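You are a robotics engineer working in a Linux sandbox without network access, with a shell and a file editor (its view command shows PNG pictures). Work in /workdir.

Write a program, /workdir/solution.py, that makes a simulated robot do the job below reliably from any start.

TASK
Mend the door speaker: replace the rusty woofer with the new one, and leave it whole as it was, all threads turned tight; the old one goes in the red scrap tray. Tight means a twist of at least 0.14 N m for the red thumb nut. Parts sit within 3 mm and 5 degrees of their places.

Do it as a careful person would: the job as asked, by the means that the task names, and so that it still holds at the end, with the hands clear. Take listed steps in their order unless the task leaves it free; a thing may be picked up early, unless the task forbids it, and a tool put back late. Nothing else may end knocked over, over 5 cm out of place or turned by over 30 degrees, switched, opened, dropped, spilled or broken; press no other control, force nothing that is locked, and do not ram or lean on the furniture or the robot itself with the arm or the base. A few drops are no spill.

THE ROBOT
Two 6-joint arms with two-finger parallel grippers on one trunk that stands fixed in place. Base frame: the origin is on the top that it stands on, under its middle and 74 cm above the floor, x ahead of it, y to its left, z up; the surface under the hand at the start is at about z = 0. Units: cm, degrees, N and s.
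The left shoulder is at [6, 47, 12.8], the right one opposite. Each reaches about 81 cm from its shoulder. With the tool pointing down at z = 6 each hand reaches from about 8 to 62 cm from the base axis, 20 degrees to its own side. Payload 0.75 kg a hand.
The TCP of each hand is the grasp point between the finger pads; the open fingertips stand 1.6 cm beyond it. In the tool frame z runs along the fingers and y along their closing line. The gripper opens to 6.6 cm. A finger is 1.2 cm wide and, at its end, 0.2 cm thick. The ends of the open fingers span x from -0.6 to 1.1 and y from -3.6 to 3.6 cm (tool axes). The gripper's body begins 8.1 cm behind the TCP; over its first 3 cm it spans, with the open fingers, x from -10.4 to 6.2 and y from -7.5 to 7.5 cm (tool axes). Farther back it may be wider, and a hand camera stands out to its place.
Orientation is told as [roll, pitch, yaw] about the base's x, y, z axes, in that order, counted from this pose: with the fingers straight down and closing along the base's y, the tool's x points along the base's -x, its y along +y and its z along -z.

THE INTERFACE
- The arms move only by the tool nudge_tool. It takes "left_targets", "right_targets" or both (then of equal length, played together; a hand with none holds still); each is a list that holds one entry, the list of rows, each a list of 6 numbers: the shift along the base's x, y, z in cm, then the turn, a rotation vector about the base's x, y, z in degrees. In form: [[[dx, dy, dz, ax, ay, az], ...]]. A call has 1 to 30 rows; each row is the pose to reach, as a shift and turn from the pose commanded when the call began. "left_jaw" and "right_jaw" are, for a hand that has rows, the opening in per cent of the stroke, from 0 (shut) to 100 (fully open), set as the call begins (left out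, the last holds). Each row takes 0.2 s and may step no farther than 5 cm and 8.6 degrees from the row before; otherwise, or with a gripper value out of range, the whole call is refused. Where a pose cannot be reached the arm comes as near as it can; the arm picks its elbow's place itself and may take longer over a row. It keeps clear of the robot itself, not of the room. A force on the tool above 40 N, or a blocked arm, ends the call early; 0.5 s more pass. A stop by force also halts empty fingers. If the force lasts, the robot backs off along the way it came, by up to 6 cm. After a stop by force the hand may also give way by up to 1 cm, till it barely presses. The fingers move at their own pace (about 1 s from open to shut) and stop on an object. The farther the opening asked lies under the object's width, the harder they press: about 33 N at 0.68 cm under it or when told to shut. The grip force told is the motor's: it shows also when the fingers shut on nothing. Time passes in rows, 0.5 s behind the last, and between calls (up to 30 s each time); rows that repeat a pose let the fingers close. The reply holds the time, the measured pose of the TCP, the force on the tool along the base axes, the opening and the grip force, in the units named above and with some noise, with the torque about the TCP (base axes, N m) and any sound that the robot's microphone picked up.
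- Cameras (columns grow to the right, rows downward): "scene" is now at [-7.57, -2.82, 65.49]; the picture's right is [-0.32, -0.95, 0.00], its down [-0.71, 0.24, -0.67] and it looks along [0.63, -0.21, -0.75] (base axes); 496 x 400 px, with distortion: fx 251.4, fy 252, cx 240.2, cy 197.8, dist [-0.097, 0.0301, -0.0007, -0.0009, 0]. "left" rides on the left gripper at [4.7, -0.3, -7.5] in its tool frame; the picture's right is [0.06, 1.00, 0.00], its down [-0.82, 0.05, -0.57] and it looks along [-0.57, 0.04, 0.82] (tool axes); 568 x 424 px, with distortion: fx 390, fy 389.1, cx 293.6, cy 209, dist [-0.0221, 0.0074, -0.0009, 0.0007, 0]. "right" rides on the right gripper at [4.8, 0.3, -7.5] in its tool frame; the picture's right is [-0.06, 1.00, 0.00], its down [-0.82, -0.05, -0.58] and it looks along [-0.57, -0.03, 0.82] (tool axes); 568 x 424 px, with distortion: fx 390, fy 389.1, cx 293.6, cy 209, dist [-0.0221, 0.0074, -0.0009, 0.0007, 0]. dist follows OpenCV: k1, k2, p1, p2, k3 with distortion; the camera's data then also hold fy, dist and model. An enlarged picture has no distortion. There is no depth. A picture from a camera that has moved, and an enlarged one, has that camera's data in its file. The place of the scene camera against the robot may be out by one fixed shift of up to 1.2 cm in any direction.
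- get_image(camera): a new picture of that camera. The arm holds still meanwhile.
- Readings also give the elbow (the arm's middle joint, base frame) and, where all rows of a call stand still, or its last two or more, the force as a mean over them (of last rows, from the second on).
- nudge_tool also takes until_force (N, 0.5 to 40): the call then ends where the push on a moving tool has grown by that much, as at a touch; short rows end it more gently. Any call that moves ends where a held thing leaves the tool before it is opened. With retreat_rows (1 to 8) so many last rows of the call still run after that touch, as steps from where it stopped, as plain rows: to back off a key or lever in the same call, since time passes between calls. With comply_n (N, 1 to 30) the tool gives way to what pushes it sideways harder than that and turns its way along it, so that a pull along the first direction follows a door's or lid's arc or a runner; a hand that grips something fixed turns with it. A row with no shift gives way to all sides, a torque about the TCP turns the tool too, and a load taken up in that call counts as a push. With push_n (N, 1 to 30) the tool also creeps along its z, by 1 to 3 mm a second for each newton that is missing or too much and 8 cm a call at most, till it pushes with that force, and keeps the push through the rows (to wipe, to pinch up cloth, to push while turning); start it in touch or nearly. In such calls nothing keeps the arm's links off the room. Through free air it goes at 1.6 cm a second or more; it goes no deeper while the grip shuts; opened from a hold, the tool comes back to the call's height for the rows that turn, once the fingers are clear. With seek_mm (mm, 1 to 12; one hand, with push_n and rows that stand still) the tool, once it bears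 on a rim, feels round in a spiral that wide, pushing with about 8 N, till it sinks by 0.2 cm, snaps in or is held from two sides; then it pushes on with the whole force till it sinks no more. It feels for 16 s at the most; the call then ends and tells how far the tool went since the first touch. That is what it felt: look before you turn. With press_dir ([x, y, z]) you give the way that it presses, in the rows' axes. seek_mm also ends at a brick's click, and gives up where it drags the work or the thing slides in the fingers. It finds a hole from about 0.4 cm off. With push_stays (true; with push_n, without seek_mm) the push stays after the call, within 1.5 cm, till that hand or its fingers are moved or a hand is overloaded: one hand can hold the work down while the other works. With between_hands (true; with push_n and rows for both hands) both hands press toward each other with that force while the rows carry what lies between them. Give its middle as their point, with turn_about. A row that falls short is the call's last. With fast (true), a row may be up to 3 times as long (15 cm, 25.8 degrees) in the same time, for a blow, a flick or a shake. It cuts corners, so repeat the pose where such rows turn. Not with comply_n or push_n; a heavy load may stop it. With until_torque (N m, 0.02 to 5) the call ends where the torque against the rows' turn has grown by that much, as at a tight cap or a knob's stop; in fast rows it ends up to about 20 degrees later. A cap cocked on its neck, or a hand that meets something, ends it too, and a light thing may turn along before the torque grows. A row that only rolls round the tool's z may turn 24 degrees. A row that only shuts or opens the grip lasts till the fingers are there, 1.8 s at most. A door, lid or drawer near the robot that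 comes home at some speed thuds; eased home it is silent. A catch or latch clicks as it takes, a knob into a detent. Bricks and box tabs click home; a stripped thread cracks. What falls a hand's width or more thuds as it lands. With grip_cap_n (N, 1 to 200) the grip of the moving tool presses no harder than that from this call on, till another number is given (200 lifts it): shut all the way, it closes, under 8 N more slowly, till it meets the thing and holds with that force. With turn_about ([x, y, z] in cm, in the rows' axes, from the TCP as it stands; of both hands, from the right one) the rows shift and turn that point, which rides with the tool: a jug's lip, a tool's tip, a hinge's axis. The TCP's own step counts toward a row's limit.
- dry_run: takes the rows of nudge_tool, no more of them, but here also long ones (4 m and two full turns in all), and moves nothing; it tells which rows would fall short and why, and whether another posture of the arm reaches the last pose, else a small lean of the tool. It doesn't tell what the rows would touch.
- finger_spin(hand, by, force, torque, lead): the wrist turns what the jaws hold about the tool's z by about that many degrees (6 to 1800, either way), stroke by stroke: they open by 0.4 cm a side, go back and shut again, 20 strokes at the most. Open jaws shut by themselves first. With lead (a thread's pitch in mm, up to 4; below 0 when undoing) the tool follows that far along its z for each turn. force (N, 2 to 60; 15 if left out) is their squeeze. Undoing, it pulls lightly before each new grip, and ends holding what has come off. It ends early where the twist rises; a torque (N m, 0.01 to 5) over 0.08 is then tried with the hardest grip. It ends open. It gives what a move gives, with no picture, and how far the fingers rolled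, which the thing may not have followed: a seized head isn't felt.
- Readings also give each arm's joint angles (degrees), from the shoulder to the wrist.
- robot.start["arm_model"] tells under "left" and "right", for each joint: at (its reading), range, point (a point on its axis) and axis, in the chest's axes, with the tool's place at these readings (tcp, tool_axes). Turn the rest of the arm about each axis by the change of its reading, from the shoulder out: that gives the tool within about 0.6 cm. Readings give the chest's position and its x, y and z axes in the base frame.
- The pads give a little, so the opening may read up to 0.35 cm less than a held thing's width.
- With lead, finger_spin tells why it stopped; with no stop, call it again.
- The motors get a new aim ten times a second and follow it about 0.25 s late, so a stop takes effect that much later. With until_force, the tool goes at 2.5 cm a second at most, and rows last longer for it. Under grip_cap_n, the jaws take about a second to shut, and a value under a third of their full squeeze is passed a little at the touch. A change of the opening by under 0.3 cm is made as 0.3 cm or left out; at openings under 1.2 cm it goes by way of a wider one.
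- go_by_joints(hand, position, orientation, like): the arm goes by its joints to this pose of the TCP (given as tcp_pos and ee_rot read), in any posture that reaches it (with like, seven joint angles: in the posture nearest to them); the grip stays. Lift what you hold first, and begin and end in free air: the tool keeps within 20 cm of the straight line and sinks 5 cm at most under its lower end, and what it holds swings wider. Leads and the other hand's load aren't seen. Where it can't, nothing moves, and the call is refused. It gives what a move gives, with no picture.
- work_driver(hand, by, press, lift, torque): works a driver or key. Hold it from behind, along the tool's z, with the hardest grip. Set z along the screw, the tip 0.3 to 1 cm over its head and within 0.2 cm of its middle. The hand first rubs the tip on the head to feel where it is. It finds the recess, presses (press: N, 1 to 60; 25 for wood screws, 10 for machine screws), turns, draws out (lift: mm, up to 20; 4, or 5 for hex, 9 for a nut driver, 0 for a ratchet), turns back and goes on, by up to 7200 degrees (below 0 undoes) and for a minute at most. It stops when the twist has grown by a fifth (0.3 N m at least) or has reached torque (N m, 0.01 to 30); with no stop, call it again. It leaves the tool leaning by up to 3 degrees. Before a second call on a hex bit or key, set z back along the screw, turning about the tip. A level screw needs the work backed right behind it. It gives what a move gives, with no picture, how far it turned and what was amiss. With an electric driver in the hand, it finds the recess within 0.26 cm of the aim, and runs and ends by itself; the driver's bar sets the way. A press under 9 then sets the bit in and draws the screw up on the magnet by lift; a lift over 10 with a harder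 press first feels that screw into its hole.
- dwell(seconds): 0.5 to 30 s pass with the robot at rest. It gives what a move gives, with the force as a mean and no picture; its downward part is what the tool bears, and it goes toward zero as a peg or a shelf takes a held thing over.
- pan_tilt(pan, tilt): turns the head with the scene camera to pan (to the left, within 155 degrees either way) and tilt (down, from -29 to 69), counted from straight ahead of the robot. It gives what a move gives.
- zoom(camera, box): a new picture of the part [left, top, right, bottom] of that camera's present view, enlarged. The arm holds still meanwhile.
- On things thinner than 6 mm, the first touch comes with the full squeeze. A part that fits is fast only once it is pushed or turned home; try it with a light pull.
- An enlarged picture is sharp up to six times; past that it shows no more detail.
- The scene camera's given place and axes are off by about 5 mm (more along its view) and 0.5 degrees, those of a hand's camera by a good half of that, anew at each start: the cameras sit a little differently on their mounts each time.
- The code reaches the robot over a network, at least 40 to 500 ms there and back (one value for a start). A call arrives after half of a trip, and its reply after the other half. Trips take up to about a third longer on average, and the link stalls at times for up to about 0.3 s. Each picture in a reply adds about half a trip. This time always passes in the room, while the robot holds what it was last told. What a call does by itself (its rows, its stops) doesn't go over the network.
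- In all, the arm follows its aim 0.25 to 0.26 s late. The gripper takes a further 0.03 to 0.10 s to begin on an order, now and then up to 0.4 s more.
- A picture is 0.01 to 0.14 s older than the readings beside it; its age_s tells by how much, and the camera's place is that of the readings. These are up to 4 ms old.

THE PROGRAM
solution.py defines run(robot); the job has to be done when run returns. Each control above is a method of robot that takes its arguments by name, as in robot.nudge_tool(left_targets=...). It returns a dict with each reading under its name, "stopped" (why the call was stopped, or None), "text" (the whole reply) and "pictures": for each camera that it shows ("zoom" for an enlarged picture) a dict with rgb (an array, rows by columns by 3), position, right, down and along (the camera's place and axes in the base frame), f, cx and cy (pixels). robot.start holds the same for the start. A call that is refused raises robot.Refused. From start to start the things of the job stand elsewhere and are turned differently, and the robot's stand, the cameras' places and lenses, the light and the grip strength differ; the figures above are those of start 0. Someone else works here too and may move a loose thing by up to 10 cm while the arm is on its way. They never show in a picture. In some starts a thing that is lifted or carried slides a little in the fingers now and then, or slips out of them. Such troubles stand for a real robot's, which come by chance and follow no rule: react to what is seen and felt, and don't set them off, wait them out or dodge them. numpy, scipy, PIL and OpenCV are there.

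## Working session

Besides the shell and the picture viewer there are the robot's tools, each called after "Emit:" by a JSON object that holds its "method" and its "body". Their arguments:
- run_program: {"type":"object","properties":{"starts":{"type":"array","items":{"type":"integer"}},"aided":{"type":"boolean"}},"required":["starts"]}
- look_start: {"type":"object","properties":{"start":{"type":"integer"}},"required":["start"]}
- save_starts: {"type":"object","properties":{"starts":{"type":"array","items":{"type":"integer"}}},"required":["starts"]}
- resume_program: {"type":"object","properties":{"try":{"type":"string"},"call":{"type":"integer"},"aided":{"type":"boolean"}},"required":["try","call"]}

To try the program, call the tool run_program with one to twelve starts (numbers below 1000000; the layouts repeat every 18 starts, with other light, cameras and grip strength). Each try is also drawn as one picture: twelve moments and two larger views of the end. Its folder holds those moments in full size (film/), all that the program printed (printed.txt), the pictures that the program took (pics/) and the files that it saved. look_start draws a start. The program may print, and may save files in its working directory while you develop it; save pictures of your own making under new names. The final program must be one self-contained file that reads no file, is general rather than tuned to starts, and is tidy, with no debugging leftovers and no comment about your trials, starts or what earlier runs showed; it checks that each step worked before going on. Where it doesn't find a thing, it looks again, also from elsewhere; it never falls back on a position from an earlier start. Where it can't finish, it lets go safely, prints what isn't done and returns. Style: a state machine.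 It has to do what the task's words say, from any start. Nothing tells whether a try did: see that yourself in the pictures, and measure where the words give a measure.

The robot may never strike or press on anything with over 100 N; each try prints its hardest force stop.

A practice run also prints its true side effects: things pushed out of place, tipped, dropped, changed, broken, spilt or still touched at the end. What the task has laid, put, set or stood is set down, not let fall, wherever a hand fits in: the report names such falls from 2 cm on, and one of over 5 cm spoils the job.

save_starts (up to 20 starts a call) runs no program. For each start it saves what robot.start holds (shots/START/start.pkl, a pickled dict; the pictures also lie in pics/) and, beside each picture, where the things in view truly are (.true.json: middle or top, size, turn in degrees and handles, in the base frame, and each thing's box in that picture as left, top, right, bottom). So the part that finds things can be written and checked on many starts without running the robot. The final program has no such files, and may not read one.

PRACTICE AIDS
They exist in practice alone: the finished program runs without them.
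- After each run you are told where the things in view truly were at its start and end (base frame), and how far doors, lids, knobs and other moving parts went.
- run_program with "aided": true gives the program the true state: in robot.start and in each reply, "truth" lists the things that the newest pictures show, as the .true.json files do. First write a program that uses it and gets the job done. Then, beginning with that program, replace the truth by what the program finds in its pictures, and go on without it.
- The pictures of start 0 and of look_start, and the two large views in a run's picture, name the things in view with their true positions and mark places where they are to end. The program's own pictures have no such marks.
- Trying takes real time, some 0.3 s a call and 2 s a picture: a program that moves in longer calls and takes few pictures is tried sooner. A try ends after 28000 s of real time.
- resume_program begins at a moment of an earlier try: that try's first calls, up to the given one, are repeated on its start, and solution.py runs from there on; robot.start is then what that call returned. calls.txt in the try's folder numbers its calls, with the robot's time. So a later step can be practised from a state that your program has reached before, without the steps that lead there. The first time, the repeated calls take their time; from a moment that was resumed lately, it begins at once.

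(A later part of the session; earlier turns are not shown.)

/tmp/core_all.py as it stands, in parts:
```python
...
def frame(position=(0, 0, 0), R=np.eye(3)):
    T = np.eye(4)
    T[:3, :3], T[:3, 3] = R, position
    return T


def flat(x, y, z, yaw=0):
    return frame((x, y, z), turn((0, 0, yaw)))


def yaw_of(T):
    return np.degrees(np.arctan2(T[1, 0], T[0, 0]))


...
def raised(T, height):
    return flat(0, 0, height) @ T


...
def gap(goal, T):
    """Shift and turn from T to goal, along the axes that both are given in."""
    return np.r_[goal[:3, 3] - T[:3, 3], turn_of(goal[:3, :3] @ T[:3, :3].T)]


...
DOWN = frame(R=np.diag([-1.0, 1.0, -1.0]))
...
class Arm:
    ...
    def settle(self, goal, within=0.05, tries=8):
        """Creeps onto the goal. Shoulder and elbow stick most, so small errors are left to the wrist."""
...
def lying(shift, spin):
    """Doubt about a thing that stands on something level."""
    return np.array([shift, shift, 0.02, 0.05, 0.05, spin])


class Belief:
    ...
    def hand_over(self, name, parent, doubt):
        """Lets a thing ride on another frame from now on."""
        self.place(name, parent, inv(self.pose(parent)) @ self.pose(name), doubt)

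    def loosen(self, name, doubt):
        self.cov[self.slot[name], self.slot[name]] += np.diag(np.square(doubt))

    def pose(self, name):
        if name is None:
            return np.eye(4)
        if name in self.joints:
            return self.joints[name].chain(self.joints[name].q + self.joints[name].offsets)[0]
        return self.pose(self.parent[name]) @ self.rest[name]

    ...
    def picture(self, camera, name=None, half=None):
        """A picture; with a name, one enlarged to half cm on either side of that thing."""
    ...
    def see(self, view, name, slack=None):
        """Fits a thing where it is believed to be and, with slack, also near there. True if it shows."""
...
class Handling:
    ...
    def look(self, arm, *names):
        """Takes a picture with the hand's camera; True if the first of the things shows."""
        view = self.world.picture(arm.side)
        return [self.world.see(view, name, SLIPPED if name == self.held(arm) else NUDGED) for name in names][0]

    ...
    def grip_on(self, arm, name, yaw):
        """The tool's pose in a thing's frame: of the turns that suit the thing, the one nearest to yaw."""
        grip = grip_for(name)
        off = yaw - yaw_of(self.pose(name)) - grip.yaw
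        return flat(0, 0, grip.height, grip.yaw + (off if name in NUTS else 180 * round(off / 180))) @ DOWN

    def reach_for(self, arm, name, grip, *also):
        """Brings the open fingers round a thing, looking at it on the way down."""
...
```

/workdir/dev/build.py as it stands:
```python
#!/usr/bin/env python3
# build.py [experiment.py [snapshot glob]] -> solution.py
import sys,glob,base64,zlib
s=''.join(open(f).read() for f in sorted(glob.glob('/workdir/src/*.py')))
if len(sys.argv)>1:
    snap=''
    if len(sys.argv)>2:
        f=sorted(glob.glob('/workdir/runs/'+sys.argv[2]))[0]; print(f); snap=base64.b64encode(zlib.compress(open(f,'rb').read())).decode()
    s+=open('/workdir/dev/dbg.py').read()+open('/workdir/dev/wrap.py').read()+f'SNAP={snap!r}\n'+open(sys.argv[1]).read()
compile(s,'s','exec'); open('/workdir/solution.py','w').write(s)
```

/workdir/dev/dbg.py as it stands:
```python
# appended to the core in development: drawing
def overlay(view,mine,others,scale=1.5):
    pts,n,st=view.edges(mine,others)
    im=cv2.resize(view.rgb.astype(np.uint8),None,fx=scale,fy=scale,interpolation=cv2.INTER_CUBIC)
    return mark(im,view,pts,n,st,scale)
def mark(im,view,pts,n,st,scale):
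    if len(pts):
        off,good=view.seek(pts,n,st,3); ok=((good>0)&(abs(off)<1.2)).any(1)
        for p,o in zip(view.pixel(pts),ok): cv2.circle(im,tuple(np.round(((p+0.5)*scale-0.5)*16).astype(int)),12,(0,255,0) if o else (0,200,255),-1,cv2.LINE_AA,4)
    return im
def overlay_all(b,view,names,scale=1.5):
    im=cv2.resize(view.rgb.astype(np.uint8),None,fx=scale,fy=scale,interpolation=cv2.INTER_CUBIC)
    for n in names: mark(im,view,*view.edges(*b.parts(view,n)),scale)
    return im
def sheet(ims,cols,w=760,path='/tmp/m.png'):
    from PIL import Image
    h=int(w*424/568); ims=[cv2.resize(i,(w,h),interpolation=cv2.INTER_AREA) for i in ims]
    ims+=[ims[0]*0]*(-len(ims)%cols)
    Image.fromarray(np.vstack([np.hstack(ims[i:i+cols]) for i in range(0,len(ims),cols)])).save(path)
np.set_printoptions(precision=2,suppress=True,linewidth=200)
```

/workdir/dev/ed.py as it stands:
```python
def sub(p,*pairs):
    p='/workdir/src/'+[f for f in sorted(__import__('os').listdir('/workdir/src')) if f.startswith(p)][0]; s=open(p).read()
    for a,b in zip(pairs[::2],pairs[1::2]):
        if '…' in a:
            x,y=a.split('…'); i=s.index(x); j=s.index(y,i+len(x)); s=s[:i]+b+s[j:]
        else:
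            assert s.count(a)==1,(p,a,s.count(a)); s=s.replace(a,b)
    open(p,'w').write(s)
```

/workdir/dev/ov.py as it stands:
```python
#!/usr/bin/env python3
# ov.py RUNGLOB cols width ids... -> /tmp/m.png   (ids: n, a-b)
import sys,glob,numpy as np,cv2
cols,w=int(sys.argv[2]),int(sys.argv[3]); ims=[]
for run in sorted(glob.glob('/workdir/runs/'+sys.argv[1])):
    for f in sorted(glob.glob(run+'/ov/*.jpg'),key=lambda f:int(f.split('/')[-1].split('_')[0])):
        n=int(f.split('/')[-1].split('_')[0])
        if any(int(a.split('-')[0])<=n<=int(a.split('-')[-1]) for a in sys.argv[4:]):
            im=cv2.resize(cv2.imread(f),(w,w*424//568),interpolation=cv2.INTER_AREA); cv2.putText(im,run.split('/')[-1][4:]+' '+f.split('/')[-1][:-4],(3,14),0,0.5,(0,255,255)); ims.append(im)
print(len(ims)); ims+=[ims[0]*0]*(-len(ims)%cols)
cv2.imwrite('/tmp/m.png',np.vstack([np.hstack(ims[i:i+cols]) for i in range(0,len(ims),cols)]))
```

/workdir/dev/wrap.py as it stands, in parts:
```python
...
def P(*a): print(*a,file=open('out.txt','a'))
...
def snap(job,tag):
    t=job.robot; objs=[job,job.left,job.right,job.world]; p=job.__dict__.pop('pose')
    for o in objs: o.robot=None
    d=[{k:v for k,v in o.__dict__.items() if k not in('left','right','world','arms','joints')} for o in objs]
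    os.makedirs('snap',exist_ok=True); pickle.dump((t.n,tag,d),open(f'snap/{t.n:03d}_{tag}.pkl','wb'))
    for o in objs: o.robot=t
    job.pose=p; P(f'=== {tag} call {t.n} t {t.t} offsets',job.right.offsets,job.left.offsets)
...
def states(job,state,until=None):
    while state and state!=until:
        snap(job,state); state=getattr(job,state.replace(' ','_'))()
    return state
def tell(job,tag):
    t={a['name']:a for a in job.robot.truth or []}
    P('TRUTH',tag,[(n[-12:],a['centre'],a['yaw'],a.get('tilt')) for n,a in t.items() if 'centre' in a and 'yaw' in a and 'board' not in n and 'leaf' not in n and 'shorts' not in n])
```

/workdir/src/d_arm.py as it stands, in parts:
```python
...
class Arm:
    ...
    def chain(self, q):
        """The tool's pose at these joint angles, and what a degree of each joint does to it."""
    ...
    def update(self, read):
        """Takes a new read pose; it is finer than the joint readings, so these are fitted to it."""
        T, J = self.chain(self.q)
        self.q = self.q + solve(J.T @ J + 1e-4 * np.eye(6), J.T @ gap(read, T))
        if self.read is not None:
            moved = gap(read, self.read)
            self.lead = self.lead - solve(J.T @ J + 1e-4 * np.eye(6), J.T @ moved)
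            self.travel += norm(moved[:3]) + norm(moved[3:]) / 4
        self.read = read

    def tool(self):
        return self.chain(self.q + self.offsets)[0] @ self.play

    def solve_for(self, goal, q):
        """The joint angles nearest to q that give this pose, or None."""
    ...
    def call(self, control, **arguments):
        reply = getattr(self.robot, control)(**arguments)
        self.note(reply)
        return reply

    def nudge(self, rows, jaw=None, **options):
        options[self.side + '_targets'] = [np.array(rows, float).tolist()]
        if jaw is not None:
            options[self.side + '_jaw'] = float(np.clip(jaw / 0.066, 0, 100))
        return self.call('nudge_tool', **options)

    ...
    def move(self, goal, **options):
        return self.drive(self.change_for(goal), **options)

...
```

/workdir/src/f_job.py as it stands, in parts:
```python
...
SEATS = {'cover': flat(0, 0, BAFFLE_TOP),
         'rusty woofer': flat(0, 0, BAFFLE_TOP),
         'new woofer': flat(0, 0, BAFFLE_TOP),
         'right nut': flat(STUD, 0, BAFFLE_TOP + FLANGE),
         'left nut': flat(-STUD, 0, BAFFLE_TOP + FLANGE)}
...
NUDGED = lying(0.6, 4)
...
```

```bash
cd /workdir && python3 - <<'E'
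import sys; sys.path.insert(0,'dev')
from ed import sub
sub('d','''    Goals are true poses…    def __init__''','''    Goals are true poses of the tool. A joint sags under gravity and starts to move only when its
    command has crossed its friction band, so the command's lead over it is tracked and made up for.
    """
    JOINTS = [0, 1, 3, 4, 5, 6]
    SAG = np.array([0, 1.7, 0.75, 0.8, 0.8, 0])         # per cm that a degree lowers the TCP
    BAND = np.array([0.13, 0.08, 0.4, 0.11, 0.2, 0.18])
    DRAG = np.array([0, 1.3, 0, 0, 0, 0])               # more band, likewise per cm

''',
'''            self.lead = self.lead - solve(J.T @ J + 1e-4 * np.eye(6), J.T @ moved)
''','''            change, (sag, band) = solve(J.T @ J + 1e-4 * np.eye(6), J.T @ moved), self.slack(self.q)
            self.lead = np.where(np.abs(change) > 0.4, np.sign(change) * band - sag, self.lead - change)
''',
"    def tool(self):",'''    def slack(self, q):
        """Each joint's sag and half the width of its friction band."""
        lever, heavy = -self.chain(q)[1][2], self.squeeze > 10 and 5 < self.width < 6
        return lever * (self.SAG + 0.45 * heavy), self.BAND + self.DRAG * np.abs(lever)

    def tool(self):''',
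"        lead, passed = self.lead…    def move(",'''        sag, band = self.slack(self.q)
        lead, passed, way_of = self.lead.clip(-sag - band - 0.3, band - sag + 0.3), self.q, np.zeros(6)
        poses = [self.chain(self.q + lead)[0]]
        for t in np.arange(1, n + 1) / n:
            t = t * t * (3 - 2 * t)
            between = self.q + t * change
            q = self.solve_for(frame(start + t * way, self.chain(between)[0][:3, :3]), between)
            q = between if q is None else q
            moved, (sag, band) = np.abs(q - passed) > 0.03, self.slack(q)
            way_of, passed = np.where(moved, np.sign(q - passed), way_of), np.where(moved, q, passed)
            lead = np.where(way_of, way_of * band - sag, lead)
            poses.append(self.chain(q + lead)[0])
        poses += poses[-1:] * rest
        for i in range(0, len(poses) - 1, 30):
            if self.nudge([gap(T, poses[i]) for T in poses[i + 1:i + 31]], **options)['stopped']:
                self.lead = -self.slack(self.q)[0]
                return False
        short = goal - self.q
        self.lead = lead + np.where(np.abs(change) > 0.5, 0.5 * short.clip(-0.5, 0.5), short)
        return True

''')
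s=open('src/d_arm.py').read().replace('way_of','heading'); open('src/d_arm.py','w').write(s)
E
cat > dev/x4.py <<'E'
def experiment(job,state):
    w=job.world; r=job.right; name='right nut'
    job.reach_for(r,name,job.grip_on(r,name,-90)); job.look(r,'baffle'); tell(job,'at')
    P('REL',gap(inv(job.pose(name))@r.tool(),DOWN))
    snap(job,'spin')
    for i in range(8):
        rep=r.call('finger_spin',hand='right',by=-360,force=15,lead=-1.0)
        P('REL',gap(inv(job.pose(name))@r.tool(),DOWN))
        job.look(r,'baffle'); w.picture('scene','right nut',6); tell(job,i)
        if r.squeeze>5: break
E
ls runs/014_start0/snap; python3 dev/build.py dev/x4.py '014_start0/snap/083*'
```

```text
000_survey.pkl
009_calibrate.pkl
028_fetch.pkl
049_uncover.pkl
072_park cover.pkl
083_undo.pkl
092_end.pkl
/workdir/runs/014_start0/snap/083_undo.pkl
```

Emit:
{"method": "resume_program", "body": {"try": "014_start0", "call": 83, "aided": true}}

```text
start 0: the program ran to its end; ended at 207 s after 13 calls; force stops 0; side effects: sp nut is still touched; picture: runs/015_start0/film.png
truly, at the start (base frame, cm): new woofer middle [35.9, 11.7, 3.6], turned -9.0 degrees; grey splash cover middle [33.8, -14.8, 8.1], turned -90.0 degrees; scrap top [37.8, -39.1, 1.6], turned -90.0 degrees; green work shorts middle [33.2, 33.1, 3.4], its own corners (two of the hem, then the upper outer ends) [[32.2, 28.5, 0.1], [45.1, 29.4, 0.1], [45.0, 39.8, 0.5], [30.2, 42.4, 0.2]], the middle of its top edge [40.8, 35.1, 0.1], 18% lying open; red scrap tray middle [37.8, -39.1, 2.6], turned -90.0 degrees; speaker baffle middle [33.8, -14.8, 3.5], turned -90.0 degrees; green work board middle [35.8, -14.8, 0.6], turned -90.0 degrees
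truly, at the end (base frame, cm): new woofer middle [14.5, 0.4, 2.4], turned 91.0 degrees; red thumb nut middle [33.6, -8.4, 5.8], turned -91.0 degrees; red thumb nut middle [33.3, -22.0, 5.9], turned 180.0 degrees; grey splash cover middle [12.5, -23.6, 3.8], turned -90.0 degrees; rusty woofer middle [33.5, -15.2, 6.7], turned -91.0 degrees; scrap top [37.8, -39.1, 1.6], turned -90.0 degrees; speaker baffle middle [33.5, -15.2, 3.5], turned -91.0 degrees; green work board middle [35.8, -14.8, 0.6], turned -90.0 degrees; red scrap tray middle [37.8, -39.1, 2.6], turned -90.0 degrees; green work shorts middle [33.2, 33.1, 3.4], its own corners (two of the hem, then the upper outer ends) [[32.2, 28.5, 0.1], [45.1, 29.4, 0.1], [45.0, 39.8, 0.5], [30.2, 42.4, 0.2]], the middle of its top edge [40.8, 35.1, 0.1], 18% lying open; speaker leaflet middle [63.2, -11.2, 13.3], turned -90.0 degrees
```

```bash
cd /workdir; cut -c1-420 runs/015_start0/out.txt; python3 dev/ov.py '015_start0' 3 520 84-99
```

```text
 84 t147.8 nudge_ r {'rows': 8, 'to': [10.87, 0.23, 0.68, -0.63, 0.14, 0.06], 'right_jaw': 57.57575757575757} p [23.87, -21.31, 13.01] [4.1, 0.6, -82.7] F [-4.4, -5.9, -2.9] Tz -0.01 w 3.73 0.1 
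       miss [-0.17  0.3   0.48  1.26 -0.39 -0.21] dq [-20.39   8.28  -9.97   0.64   1.19 -20.74] e [ 0.35 -0.83 -0.05  0.37 -0.36  0.44]
 85 t150.0 nudge_ r {'rows': 8, 'to': [9.59, -0.0, -0.28, -0.94, 0.28, 0.1], 'right_jaw': 57.57575757575757} p [33.5, -21.31, 12.79] [3.5, 0.0, -82.3] F [-7.9, -5.8, -3.1] Tz 0.0 w 3.73 0.1 
       miss [ 0.01  0.08  0.26  0.72 -0.03  0.2 ] dq [-12.58  12.07 -13.36   0.21   2.13 -12.98] e [-0.19 -0.37 -0.05  0.54 -0.12 -0.56]
 86 t151.0 nudge_ r {'rows': 2, 'to': [-0.33, -0.09, -1.35, -0.56, 0.32, -0.15], 'right_jaw': 57.57575757575757} p [33.54, -21.28, 11.88] [3.6, -0.3, -82.8] F [0.3, 1.0, 4.4] Tz -0.03 w 3.73 0.2 
       miss [ 0.06  0.11  0.17  0.4  -0.16 -0.37] dq [ 0.2   0.85  1.08 -0.56 -1.41  0.57] e [-0.03 -0.13 -0.17  0.17 -0.09  0.28]
   see 87 right baffle: ok 182/205 d[ 0.03 -0.09  0.09  0.01  0.06 -0.09] 183/205 d[ 0.03 -0.08  0.09  0.01  0.06 -0.18] ->  [ 33.37 -15.41   1.21  -0.    -0.04 -91.38]
 88 t153.0 nudge_ r {'rows': 5, 'to': [-0.12, -0.09, -2.35, -0.12, 0.11, 0.65]} p [33.32, -21.39, 9.39] [3.2, -0.5, -82.4] F [-1.1, -2.0, 2.7] Tz -0.02 w 3.73 0.1 
       miss [-0.06  0.03 -0.07  0.04  0.19 -0.09] dq [ 0.11  1.66  2.83 -0.35 -4.27 -0.05] e [0.02 0.08 0.02 0.18 0.   0.03]
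   see 89 right baffle: ok 165/189 d[ 0.01 -0.    0.03  0.    0.04 -0.02] 165/189 d[ 0.01  0.    0.03  0.    0.04 -0.06] ->  [ 33.37 -15.42   1.21  -0.    -0.04 -91.38]
 90 t155.0 nudge_ r {'rows': 5, 'to': [-0.04, 0.01, -2.35, 0.11, 0.01, -0.13]} p [33.31, -21.34, 7.15] [3.1, -0.5, -82.1] F [0.2, 0.6, 3.4] Tz -0.01 w 3.73 0.0 
       miss [-0.03  0.09  0.07 -0.06  0.22  0.04] dq [ 0.    2.    2.21 -0.32 -4.46  0.11] e [ 0.07  0.1  -0.32  0.14  0.41 -0.05]
 91 t156.0 nudge_ r {'rows': 2, 'to': [0.11, -0.14, -0.21, 0.23, -0.19, -0.25]} p [33.33, -21.38, 6.75] [3.5, -0.4, -82.0] F [0.9, 1.4, 4.4] Tz 0.0 w 3.73 0.0 
       miss [-0.    0.04 -0.12 -0.03 -0.07  0.11] dq [-0.06 -0.    0.63 -0.13 -0.98  0.04] e [ 0.08  0.13  0.08 -0.09 -0.24  0.02]
   see 92 right baffle: ok 126/156 d[ 0.01  0.01  0.03 -0.    0.01 -0.03] 129/157 d[ 0.01  0.02  0.03 -0.01  0.01 -0.15] ->  [ 33.38 -15.42   1.21  -0.    -0.05 -91.38]
TRUTH at [('new woofer', [14.5, 0.4, 2.4], 91.0, 0), ('ed thumb nut', [33.5, -21.9, 5.8], -91.0, 0), ('splash cover', [12.5, -23.6, 3.8], -90.0, 0), ('rusty woofer', [33.6, -15.1, 6.7], -91.0, 0), ('eaker baffle', [33.6, -15.1, 3.5], -91.0, 0), ('d scrap tray', [37.8, -39.1, 2.6], -90.0, 0)]
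REL [ 0.   -0.1   2.31  0.01  0.15  1.42]
=== spin call 92 t 156.0 offsets [-1.99  0.09 -0.69  2.74  2.95  4.58] [-0.77 -0.01 -0.29  2.16  0.64 -3.74]
 93 t206.5 finger r {'hand': 'right', 'by': -360, 'force': 15, 'lead': -1.0} p [33.3, -21.52, 6.94] [2.5, 1.9, -152.9] F [1.9, 2.5, 3.2] Tz -0.04 w 2.1 12.2 the arm has no room for the strokes
     > fingers rolled: -284.0 | strokes: 6 | stopped: the arm has no room for the strokes
REL [  0.11  -0.06   2.51   0.29  -1.54 -69.46]
   see 94 right baffle: ok 63/136 d[ 0.01 -0.14  0.07 -0.01  0.02 -0.1 ] 86/136 d[ 0.07 -0.13  0.01 -0.02 -0.01 -0.71] ->  [ 33.25 -15.48   1.21  -0.01  -0.05 -92.09]
TRUTH 0 [('new woofer', [14.5, 0.4, 2.4], 91.0, 0), ('ed thumb nut', [33.3, -22.0, 5.9], 180.0, 0), ('splash cover', [12.5, -23.6, 3.8], -90.0, 0), ('rusty woofer', [33.5, -15.2, 6.7], -91.0, 0), ('eaker baffle', [33.5, -15.2, 3.5], -91.0, 0), ('d scrap tray', [37.8, -39.1, 2.6], -90.0, 0)]
=== end call 96 t 206.5 offsets [-1.99  0.09 -0.69  2.73  2.95  4.57] [-0.78 -0.01 -0.29  2.16  0.64 -3.74]
real 81.72084403038025 cpu 1.817956465
5
```

View /tmp/m.png

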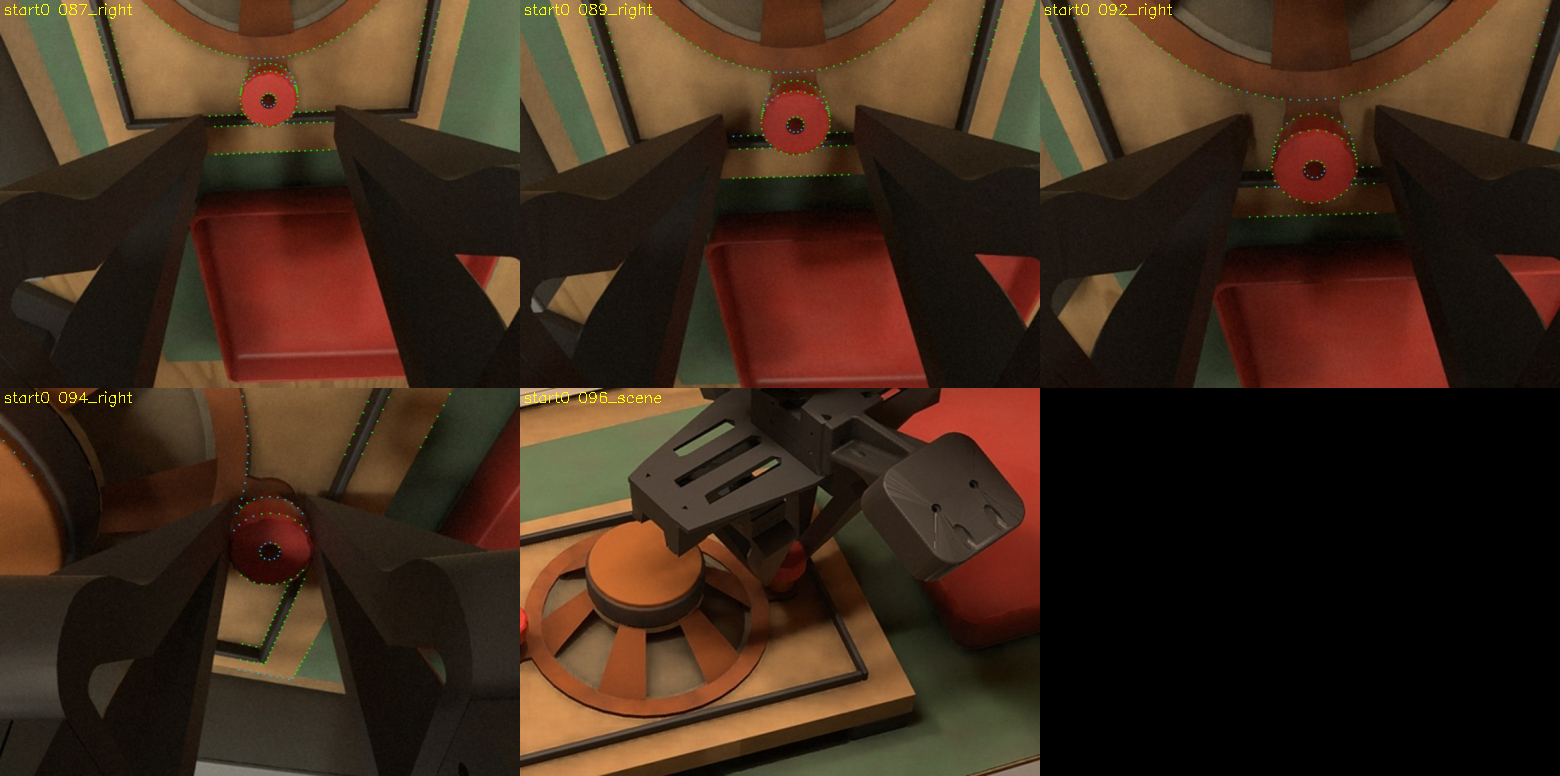

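```bash
cd /workdir
python3 - <<'E'
import sys; sys.path.insert(0,'dev')
from ed import sub
sub('d',"    def jaws(",'''    def roll(self, angle, step=20.0, rise=0.0, **options):
        """Turns the last joint alone, clockwise for a positive angle, while the tool rises by so much."""
        axis = self.chain(self.q + self.lead)[0][:3, 2]
        n = int(np.ceil(abs(angle) / step))
        rows = [np.r_[0, 0, t * rise, t * angle * axis] for t in np.r_[np.arange(1, n + 1) / n, 1, 1]]
        return self.nudge(rows, **options)

    def jaws(''',
"        self.force = np.array(reply[side + '_wrist_force'])\n","        self.force = np.array(reply[side + '_wrist_force'])\n        self.torque = reply[side + '_wrist_torque'][2]\n")
E
cat > dev/x4.py <<'E'
def experiment(job,state):
    w=job.world; r=job.right; name='right nut'
    def rel(): P('REL',gap(inv(job.pose('baffle')@SEATS[name])@r.tool(),DOWN),'q',r.q)
    def nut():
        v=w.picture('right'); w.see(v,'baffle',NUDGED); w.see(v,name,np.array([0.05,0.05,0.3,1,1,0])); tell(job,'')
        P('NUT',gap(inv(job.pose('baffle')@SEATS[name])@job.pose(name),np.eye(4)))
    w.hand_over(name,None,lying(0.05,0))
    r.jaws(3.0); r.roll(165-r.q[5]); rel(); nut()
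    r.jaws(0,grip_cap_n=20); rel()
    for i in range(8): r.roll(-1.0)
    for i in range(7):
        r.roll(-165-r.q[5]); rel(); nut()
        r.move(raised(r.tool(),0.4),speed=2); rel(); nut()
        z=gap(inv(job.pose('baffle')@SEATS[name])@r.tool(),DOWN)[2]
        if z>2.4+1.2: break
        r.move(raised(r.tool(),-0.3),speed=2); rel()
        r.jaws(3.0); r.roll(165-r.q[5]); rel(); nut(); r.jaws(0); rel()
E
python3 dev/build.py dev/x4.py '015_start0/snap/092*'
```

```text
/workdir/runs/015_start0/snap/092_spin.pkl
```

Emit:
{"method": "resume_program", "body": {"try": "015_start0", "call": 92, "aided": true}}

```text
start 0: the program ran to its end; ended at 259 s after 75 calls; force stops 0; side effects: sp pod was pushed out of place; sp nut is still touched; picture: runs/016_start0/film.png
truly, at the start (base frame, cm): new woofer middle [35.9, 11.7, 3.6], turned -9.0 degrees; grey splash cover middle [33.8, -14.8, 8.1], turned -90.0 degrees; scrap top [37.8, -39.1, 1.6], turned -90.0 degrees; green work shorts middle [33.2, 33.1, 3.4], its own corners (two of the hem, then the upper outer ends) [[32.2, 28.5, 0.1], [45.1, 29.4, 0.1], [45.0, 39.8, 0.5], [30.2, 42.4, 0.2]], the middle of its top edge [40.8, 35.1, 0.1], 18% lying open; red scrap tray middle [37.8, -39.1, 2.6], turned -90.0 degrees; speaker baffle middle [33.8, -14.8, 3.5], turned -90.0 degrees; green work board middle [35.8, -14.8, 0.6], turned -90.0 degrees
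truly, at the end (base frame, cm): new woofer middle [14.5, 0.4, 2.4], turned 91.0 degrees; red thumb nut middle [23.0, -6.0, 5.8], turned -65.0 degrees; red thumb nut middle [28.5, -18.4, 6.1], turned -24.0 degrees; grey splash cover middle [10.7, -25.7, 3.8], turned -88.0 degrees; rusty woofer middle [25.7, -12.1, 6.7], turned -66.0 degrees; scrap top [37.7, -40.2, 1.6], turned -88.0 degrees; speaker baffle middle [25.7, -12.2, 3.5], turned -66.0 degrees; green work board middle [35.9, -14.8, 0.6], turned -90.0 degrees; red scrap tray middle [37.7, -40.2, 2.6], turned -88.0 degrees; green work shorts middle [33.2, 33.1, 3.4], its own corners (two of the hem, then the upper outer ends) [[32.2, 28.5, 0.1], [45.1, 29.4, 0.1], [45.0, 39.8, 0.5], [30.2, 42.4, 0.2]], the middle of its top edge [40.8, 35.1, 0.1], 18% lying open; speaker leaflet middle [63.2, -11.2, 13.3], turned -90.0 degrees
```

```bash
cd /workdir && grep -v "miss\| see " runs/016_start0/out.txt | cut -c1-330 | head -60; python3 dev/ov.py '016_start0' 3 520 93-122
```

```text
 93 t157.4 nudge_ r {'rows': 2, 'to': [0.0, 0.0, 0.0, 0.0, 0.0, 0.0], 'right_jaw': 45.45454545454545} p [33.35, -21.45, 6.67] [3.5, -0.3, -82.2] F [0.4, 1.9, 4.8] Tz 0.03 w 3.04 0.1 
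 94 t158.7 nudge_ r {'rows': 4, 'to': [0.0, 0.0, 0.0, 2.5, 0.24, -37.06]} p [33.4, -21.47, 6.64] [3.0, 1.9, -119.1] F [-0.3, 0.4, 2.9] Tz 0.06 w 3.04 0.1 
REL [  0.05   0.06   2.19   0.12   0.24 -35.72] q [ 44.25   8.86 111.06  -2.76  57.39 164.78]
TRUTH  [('new woofer', [14.5, 0.4, 2.4], 91.0, 0), ('ed thumb nut', [33.5, -21.9, 5.8], -91.0, 0), ('splash cover', [12.5, -23.6, 3.8], -90.0, 0), ('rusty woofer', [33.6, -15.1, 6.7], -91.0, 0), ('eaker baffle', [33.6, -15.1, 3.5], -91.0, 0), ('d scrap tray', [37.8, -39.1, 2.6], -90.0, 0)]
NUT [-0.   -0.02  0.   -0.    0.    0.  ]
 96 t160.6 nudge_ r {'rows': 2, 'to': [0.0, 0.0, 0.0, 0.0, 0.0, 0.0], 'grip_cap_n': 20, 'right_jaw': 0.0} p [33.42, -21.5, 6.63] [2.9, 1.9, -119.3] F [1.6, 2.1, 7.6] Tz -0.06 w 2.08 17.6 
REL [  0.07   0.06   2.19  -0.01   0.25 -35.9 ] q [ 44.15   8.88 111.06  -2.65  57.41 164.82]
 97 t161.8 nudge_ r {'rows': 3, 'to': [0.0, 0.0, 0.0, -0.07, -0.01, 1.0]} p [33.42, -21.5, 6.62] [2.8, 1.9, -118.8] F [1.8, 1.1, 6.5] Tz -0.1 w 2.08 17.2 
 98 t163.0 nudge_ r {'rows': 3, 'to': [0.0, 0.0, 0.0, -0.07, -0.01, 1.0]} p [33.42, -21.5, 6.62] [3.0, 1.9, -117.9] F [0.6, 1.6, 4.2] Tz -0.12 w 2.09 18.1 
 99 t164.2 nudge_ r {'rows': 3, 'to': [0.0, 0.0, 0.0, -0.07, -0.01, 1.0]} p [33.41, -21.49, 6.62] [3.2, 1.7, -117.2] F [-0.7, -0.8, 1.9] Tz -0.14 w 2.09 17.3 
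 100 t165.4 nudge_ r {'rows': 3, 'to': [0.0, 0.0, 0.0, -0.07, -0.01, 1.0]} p [33.42, -21.5, 6.62] [3.0, 1.8, -116.0] F [3.3, 3.6, 5.8] Tz -0.1 w 2.09 17.8 
 101 t166.6 nudge_ r {'rows': 3, 'to': [0.0, 0.0, 0.0, -0.07, -0.01, 1.0]} p [33.41, -21.5, 6.62] [3.0, 1.7, -114.9] F [-0.6, -0.6, -0.2] Tz -0.07 w 2.09 17.2 
 102 t167.8 nudge_ r {'rows': 3, 'to': [0.0, 0.0, 0.0, -0.07, -0.01, 1.0]} p [33.41, -21.5, 6.62] [3.2, 1.6, -114.1] F [1.9, 1.4, 2.3] Tz -0.19 w 2.09 17.3 
 103 t168.9 nudge_ r {'rows': 3, 'to': [0.0, 0.0, 0.0, -0.07, -0.01, 1.0]} p [33.42, -21.5, 6.61] [3.1, 1.6, -113.0] F [1.1, 1.8, 6.2] Tz -0.08 w 2.09 17.4 
 104 t170.1 nudge_ r {'rows': 3, 'to': [0.0, 0.0, 0.0, -0.07, -0.01, 1.0]} p [33.42, -21.5, 6.61] [3.1, 1.5, -111.9] F [-2.9, -3.4, 0.8] Tz -0.06 w 2.09 17.1 
 105 t174.5 nudge_ r {'rows': 19, 'to': [0.0, 0.0, 0.0, -21.46, -2.12, 321.66]} p [33.38, -21.48, 6.65] [1.8, 3.1, -149.2] F [-1.9, -1.7, 6.7] Tz -0.03 w 2.09 17.8 
REL [  0.05   0.02   2.21   0.13   0.15 -65.8 ] q [  44.35    8.86  111.04   -2.95   57.51 -164.92]
TRUTH  [('new woofer', [14.5, 0.4, 2.4], 91.0, 0), ('ed thumb nut', [33.4, -22.0, 5.9], -121.0, 0), ('splash cover', [12.5, -23.6, 3.8], -90.0, 0), ('rusty woofer', [33.6, -15.2, 6.7], -91.0, 0), ('eaker baffle', [33.6, -15.2, 3.5], -91.0, 0), ('d scrap tray', [37.8, -39.1, 2.6], -90.0, 0)]
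NUT [ 0.01 -0.02  0.   -0.01  0.    0.03]
 107 t176.1 nudge_ r {'rows': 3, 'to': [0.26, 0.24, 1.78, 1.44, -1.51, -0.04]} p [33.34, -21.48, 6.69] [1.8, 3.0, -149.2] F [-0.8, -0.1, -11.9] Tz -0.02 w 2.09 17.8 
REL [  0.08   0.01   2.25   0.09   0.05 -65.73] q [  44.38    8.83  110.99   -2.92   57.68 -164.91]
TRUTH  [('new woofer', [14.5, 0.4, 2.4], 91.0, 0), ('ed thumb nut', [33.4, -22.0, 5.9], -121.0, 0), ('splash cover', [12.5, -23.6, 3.8], -90.0, 0), ('rusty woofer', [33.5, -15.2, 6.7], -91.0, 0), ('eaker baffle', [33.5, -15.2, 3.5], -91.0, 0), ('d scrap tray', [37.8, -39.1, 2.6], -90.0, 0)]
NUT [ 0.01 -0.03  0.1   0.1  -0.03  0.05]
 109 t177.6 nudge_ r {'rows': 3, 'to': [-0.44, -0.41, -2.23, -1.77, 1.85, 0.05]} p [33.34, -21.49, 6.64] [1.6, 3.0, -149.2] F [1.9, 2.6, 15.4] Tz -0.08 w 2.09 17.4 
REL [  0.09   0.01   2.2   -0.11   0.16 -65.68] q [  44.27    8.84  111.08   -2.69   57.52 -165.15]
 110 t178.8 nudge_ r {'rows': 2, 'to': [0.0, 0.0, 0.0, 0.0, 0.0, 0.0], 'right_jaw': 45.45454545454545} p [33.26, -21.49, 6.46] [1.6, 2.9, -149.2] F [0.6, 1.8, 11.6] Tz -0.09 w 2.98 0.0 
 111 t183.2 nudge_ r {'rows': 19, 'to': [0.0, 0.0, 0.0, 18.8, 2.47, -329.52]} p [33.16, -21.75, 6.06] [2.8, 1.6, -118.8] F [0.1, 0.5, 0.9] Tz 0.05 w 2.99 0.0 
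REL [  0.33  -0.16   1.62  -0.16  -0.01 -35.32] q [ 44.14   9.   112.13  -2.64  56.5  164.33]
TRUTH  [('new woofer', [14.5, 0.4, 2.4], 91.0, 0), ('ed thumb nut', [33.4, -22.0, 5.9], -121.0, 0), ('splash cover', [12.5, -23.6, 3.8], -90.0, 0), ('rusty woofer', [33.5, -15.2, 6.7], -91.0, 0), ('eaker baffle', [33.5, -15.2, 3.5], -91.0, 0), ('d scrap tray', [37.8, -39.1, 2.6], -90.0, 0)]
NUT [ 0.   -0.02  0.12  0.05 -0.05  0.05]
 113 t185.1 nudge_ r {'rows': 2, 'to': [0.0, 0.0, 0.0, 0.0, 0.0, 0.0], 'right_jaw': 0.0} p [33.16, -21.78, 6.05] [2.9, 1.6, -119.2] F [-2.0, -2.1, 0.2] Tz -0.03 w 1.85 19.5 
REL [  0.32  -0.14   1.62  -0.05  -0.06 -35.75] q [ 44.17   8.97 112.2   -2.77  56.46 164.83]
 114 t189.5 nudge_ r {'rows': 19, 'to': [0.0, 0.0, 0.0, -21.22, -1.27, 329.15]} p [32.67, -21.85, 6.07] [1.8, 1.6, -149.4] F [-5.8, -2.6, 12.6] Tz -0.04 w 1.8 18.1 
REL [  0.41  -0.63   1.66  -0.58  -1.28 -65.89] q [  44.53    8.98  112.1    -2.54   57.78 -164.76]
TRUTH  [('new woofer', [14.5, 0.4, 2.4], 91.0, 0), ('ed thumb nut', [32.8, -22.2, 6.0], -146.0, 0), ('splash cover', [12.5, -23.6, 3.8], -90.0, 0), ('rusty woofer', [33.2, -15.4, 6.7], -93.0, 0), ('eaker baffle', [33.2, -15.4, 3.5], -93.0, 0), ('d scrap tray', [37.8, -39.1, 2.6], -90.0, 0)]
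NUT [-0.3   0.56  0.11  0.05 -0.05  2.09]
 116 t191.0 nudge_ r {'rows': 3, 'to': [0.39, 0.37, 1.91, 1.8, -1.85, -0.03]} p [32.96, -21.78, 6.22] [1.9, 2.3, -149.3] F [2.0, 2.1, -9.9] Tz -0.03 w 1.8 17.0 
REL [  0.05   0.23   1.8   -0.12  -0.65 -63.81] q [  44.43    8.89  111.93   -2.86   57.4  -164.78]
TRUTH  [('new woofer', [14.5, 0.4, 2.4], 91.0, 0), ('ed thumb nut', [33.2, -22.2, 6.1], -146.0, 0), ('splash cover', [12.5, -23.6, 3.8], -90.0, 0), ('rusty woofer', [33.4, -15.4, 6.8], -92.0, 0), ('eaker baffle', [33.4, -15.4, 3.5], -92.0, 0), ('d scrap tray', [37.8, -39.1, 2.6], -90.0, 0)]
NUT [-0.31  0.39  0.12  0.06 -0.06  1.49]
 118 t192.6 nudge_ r {'rows': 3, 'to': [-0.36, -0.34, -2.08, -1.6, 1.67, 0.05]} p [33.12, -21.77, 6.07] [1.6, 2.8, -149.3] F [0.3, 0.0, 8.3] Tz -0.07 w 1.8 17.9 
REL [  0.03   0.23   1.66  -0.11  -0.01 -64.42] q [  44.17    8.92  112.22   -2.67   56.5  -165.11]
 119 t193.8 nudge_ r {'rows': 2, 'to': [0.0, 0.0, 0.0, 0.0, 0.0, 0.0], 'right_jaw': 45.45454545454545} p [33.12, -21.66, 6.08] [1.6, 2.9, -149.3] F [-3.0, -1.7, 5.9] Tz -0.02 w 2.64 0.1 
 120 t198.2 nudge_ r {'rows': 19, 'to': [0.0, 0.0, 0.0, 17.52, 0.92, -329.49]} p [33.05, -21.26, 6.08] [2.3, 2.2, -118.9] F [1.5, 4.5, 5.9] Tz -0.03 w 3.02 0.6 
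REL [ -0.5    0.14   1.67  -0.49   0.72 -34.01] q [ 44.46   9.17 111.85  -1.88  56.19 164.35]
TRUTH  [('new woofer', [14.5, 0.4, 2.4], 91.0, 0), ('ed thumb nut', [32.6, -21.4, 6.0], 129.0, 0), ('splash cover', [12.5, -23.6, 3.8], -90.0, 0), ('rusty woofer', [38.8, -18.4, 6.7], -154.0, 0), ('eaker baffle', [38.7, -18.4, 3.5], -154.0, 0), ('d scrap tray', [37.5, -39.7, 2.6], -88.0, 0)]
NUT [-0.31  0.39  0.12  0.06 -0.06  1.49]
 122 t200.8 nudge_ r {'rows': 2, 'to': [0.0, 0.0, 0.0, 0.0, 0.0, 0.0], 'right_jaw': 0.0} p [32.68, -21.01, 6.08] [1.9, 2.3, -118.9] F [-1.7, 5.8, 7.0] Tz -0.06 w 1.78 17.7 
REL [ -0.73  -0.24   1.68  -0.87   0.88 -34.  ] q [ 44.92   9.03 112.04  -1.41  56.17 164.56]
 123 t204.0 nudge_ r {'rows': 19, 'to': [0.0, 0.0, 0.0, -21.93, -9.87, 328.68]} p [32.61, -21.44, 6.02] [-3.0, -0.9, 109.3] F [0.9, 4.9, 4.9] Tz 1.66 w 1.86 20.4 stopped in row 14 (right hand): the arm was blocked (hand on something outside); the commanded pose is now the measured one
     > stops so far: 1 | stopped in row 14 (right hand): the arm was blocked (hand on something outside); the commanded pose is now the measured one
REL [  -0.3    -0.31    1.63   -2.86   -0.83 -165.77] q [ 44.14   8.35 113.14  -0.59  55.44 -64.86]
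TRUTH  [('new woofer', [14.5, 0.4, 2.4], 91.0, 0), ('ed thumb nut', [32.6, -21.7, 6.1], -6.0, 1), ('splash cover', [12.5, -23.6, 3.8], -90.0, 0), ('rusty woofer', [36.2, -15.9, 6.8], -122.0, 1), ('eaker baffle', [36.1, -15.9, 3.5], -122.0, 1), ('d scrap tray', [37.7, -40.2, 2.6], -88.0, 0)]
NUT [-0.31  0.39  0.12  0.06 -0.06  1.49]
 125 t206.1 nudge_ r {'rows': 3, 'to': [0.29, 0.26, 0.87, 0.48, -0.52, -0.04]} p [32.74, -21.56, 6.31] [-1.9, -1.9, 96.7] F [-5.1, -3.2, -1.5] Tz 0.01 w 1.86 19.8 
     > stops so far: 1
REL [  -0.22   -0.18    1.95   -3.51   -2.6  -178.3 ] q [ 43.41   8.32 112.5    0.42  56.55 -53.53]
TRUTH  [('new woofer', [14.5, 0.4, 2.4], 91.0, 0), ('ed thumb nut', [32.8, -21.8, 6.0], -13.0, 0), ('splash cover', [12.5, -23.6, 3.8], -90.0, 0), ('rusty woofer', [36.3, -15.9, 6.7], -121.0, 0), ('eaker baffle', [36.3, -16.0, 3.5], -121.0, 0), ('d scrap tray', [37.7, -40.2, 2.6], -88.0, 0)]
NUT [-0.31  0.39  0.12  0.06 -0.06  1.49]
 127 t207.8 nudge_ r {'rows': 3, 'to': [-0.33, -0.31, -1.97, -1.62, 1.74, -0.27]} p [32.76, -21.56, 6.26] [-1.9, -1.9, 96.4] F [-4.8, -4.8, 21.9] Tz 0.03 w 1.86 19.6 
7
```

View /tmp/m.png

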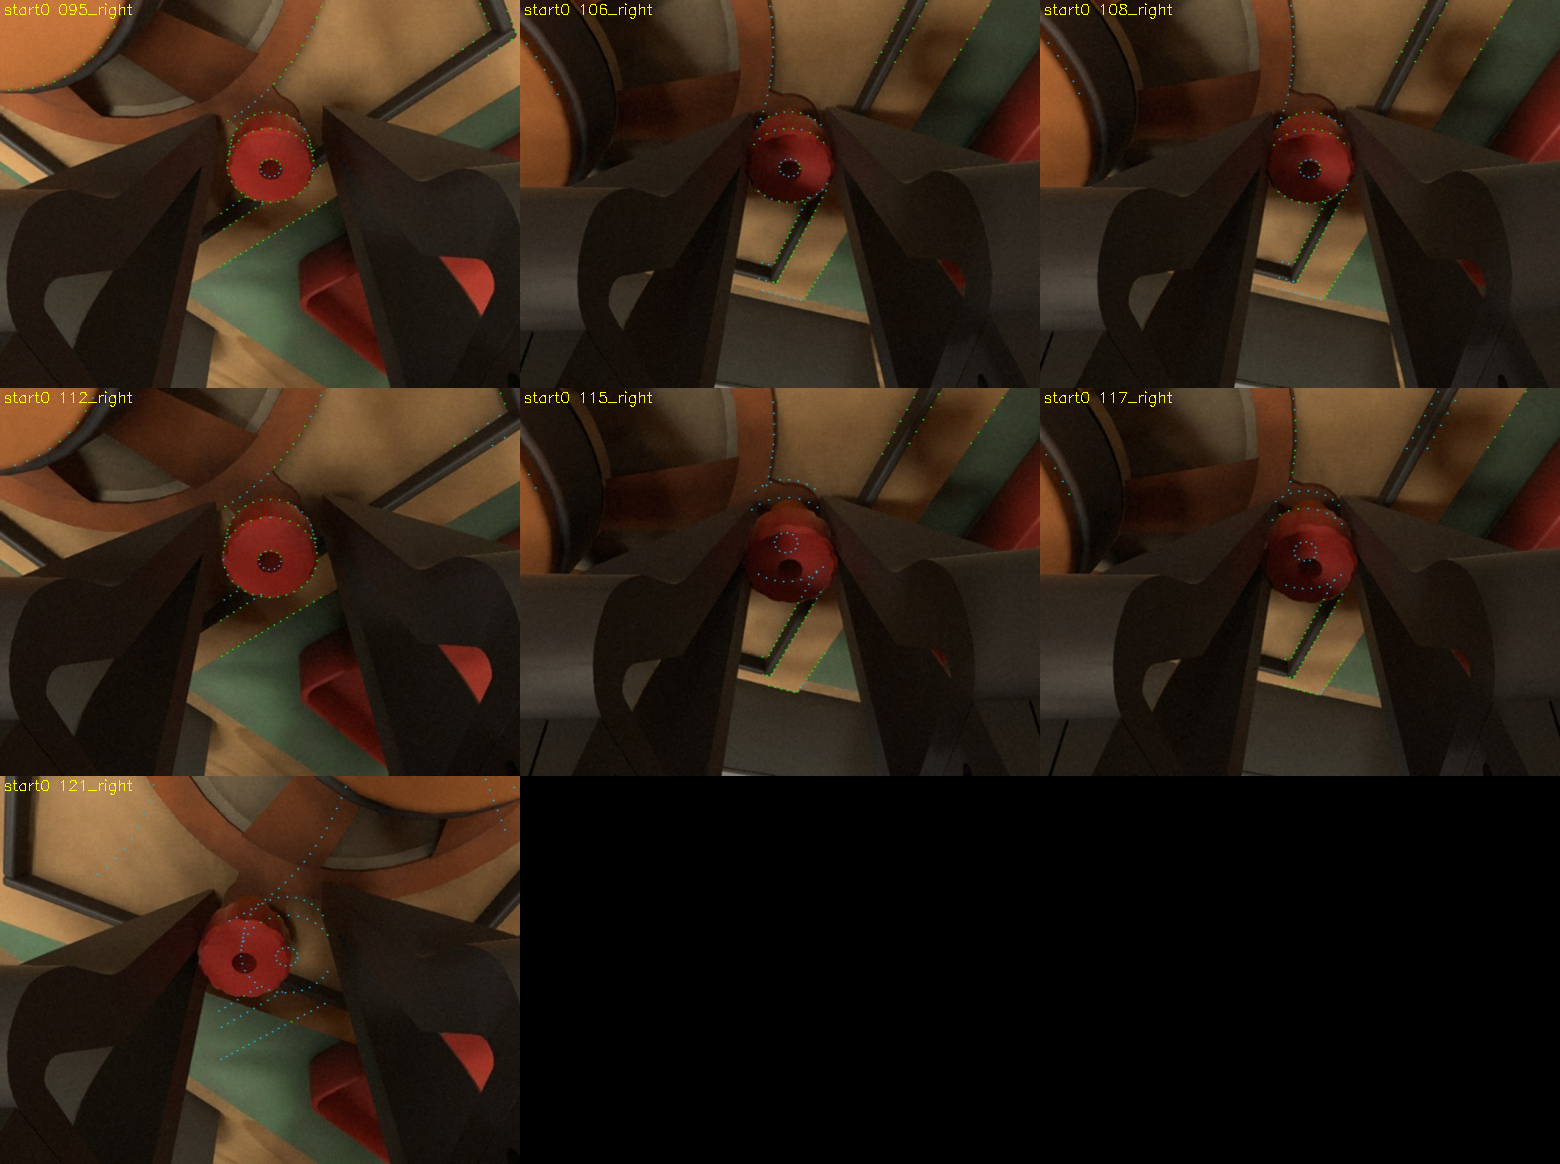

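```bash
cd /workdir && cat > dev/x4.py <<'E'
def experiment(job,state):
    w=job.world; r=job.right; name='right nut'
    def rel(): P('REL',gap(inv(job.pose('baffle')@SEATS[name])@r.tool(),DOWN),'q',r.q)
    def nut():
        v=w.picture('right'); w.see(v,'baffle',NUDGED); w.loosen(name,np.array([0.01,0.01,0.15,0,0,0])); w.see(v,name)
        t=[a for a in job.robot.truth if 'nut' in a['name'] and a['centre'][1]<-18]
        P('NUT',gap(inv(job.pose('baffle')@SEATS[name])@job.pose(name),np.eye(4)),[(a['centre'],a['yaw'],a.get('tilt')) for a in t])
    def centre(dz=0):
        r.settle(job.pose(name)@flat(0,0,2.75+dz,yaw_of(r.tool()@DOWN)-yaw_of(job.pose(name)))@DOWN,0.07,4); rel()
    w.hand_over(name,None,lying(0.05,0))
    r.jaws(3.1); centre(); r.roll(165-r.q[5]); rel(); nut()
    for i in range(12):
        centre(); r.jaws(0,grip_cap_n=20); rel(); z=r.tool()[2,3]
        r.roll(-165-r.q[5],rise=0.1); rel(); nut()
        z=r.tool()[2,3]; r.move(raised(r.tool(),0.4),speed=2); rel()
        if r.tool()[2,3]>z+0.22:
            snap(job,'off')
            for k in range(3): r.move(raised(r.tool(),0.4),speed=2); rel(); nut()
            w.picture('scene',name,6)
            break
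        r.jaws(3.1); rel(); centre(); r.roll(165-r.q[5]); rel(); nut()
E
python3 dev/build.py dev/x4.py '015_start0/snap/092*'
```

```text
/workdir/runs/015_start0/snap/092_spin.pkl
```

Emit:
{"method": "resume_program", "body": {"try": "015_start0", "call": 92, "aided": true}}

```text
start 0: the program ran to its end; ended at 280 s after 91 calls; force stops 0; side effects: sp nut is still touched; picture: runs/017_start0/film.png
truly, at the start (base frame, cm): new woofer middle [35.9, 11.7, 3.6], turned -9.0 degrees; grey splash cover middle [33.8, -14.8, 8.1], turned -90.0 degrees; scrap top [37.8, -39.1, 1.6], turned -90.0 degrees; green work shorts middle [33.2, 33.1, 3.4], its own corners (two of the hem, then the upper outer ends) [[32.2, 28.5, 0.1], [45.1, 29.4, 0.1], [45.0, 39.8, 0.5], [30.2, 42.4, 0.2]], the middle of its top edge [40.8, 35.1, 0.1], 18% lying open; red scrap tray middle [37.8, -39.1, 2.6], turned -90.0 degrees; speaker baffle middle [33.8, -14.8, 3.5], turned -90.0 degrees; green work board middle [35.8, -14.8, 0.6], turned -90.0 degrees
truly, at the end (base frame, cm): new woofer middle [14.5, 0.4, 2.4], turned 91.0 degrees; red thumb nut middle [33.9, -8.4, 6.2], turned -91.0 degrees; red thumb nut middle [33.6, -21.9, 7.6], turned 46.0 degrees; grey splash cover middle [12.5, -23.6, 3.8], turned -90.0 degrees; rusty woofer middle [33.7, -15.1, 7.6], turned -91.0 degrees; scrap top [37.8, -39.1, 1.6], turned -90.0 degrees; speaker baffle middle [33.7, -15.3, 4.3], turned -91.0 degrees; green work board middle [35.8, -14.8, 0.6], turned -90.0 degrees; red scrap tray middle [37.8, -39.1, 2.6], turned -90.0 degrees; green work shorts middle [33.2, 33.1, 3.4], its own corners (two of the hem, then the upper outer ends) [[32.2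, 28.5, 0.1], [45.1, 29.4, 0.1], [45.0, 39.8, 0.5], [30.2, 42.4, 0.2]], the middle of its top edge [40.8, 35.1, 0.1], 18% lying open; speaker leaflet middle [63.2, -11.2, 13.3], turned -90.0 degrees
```

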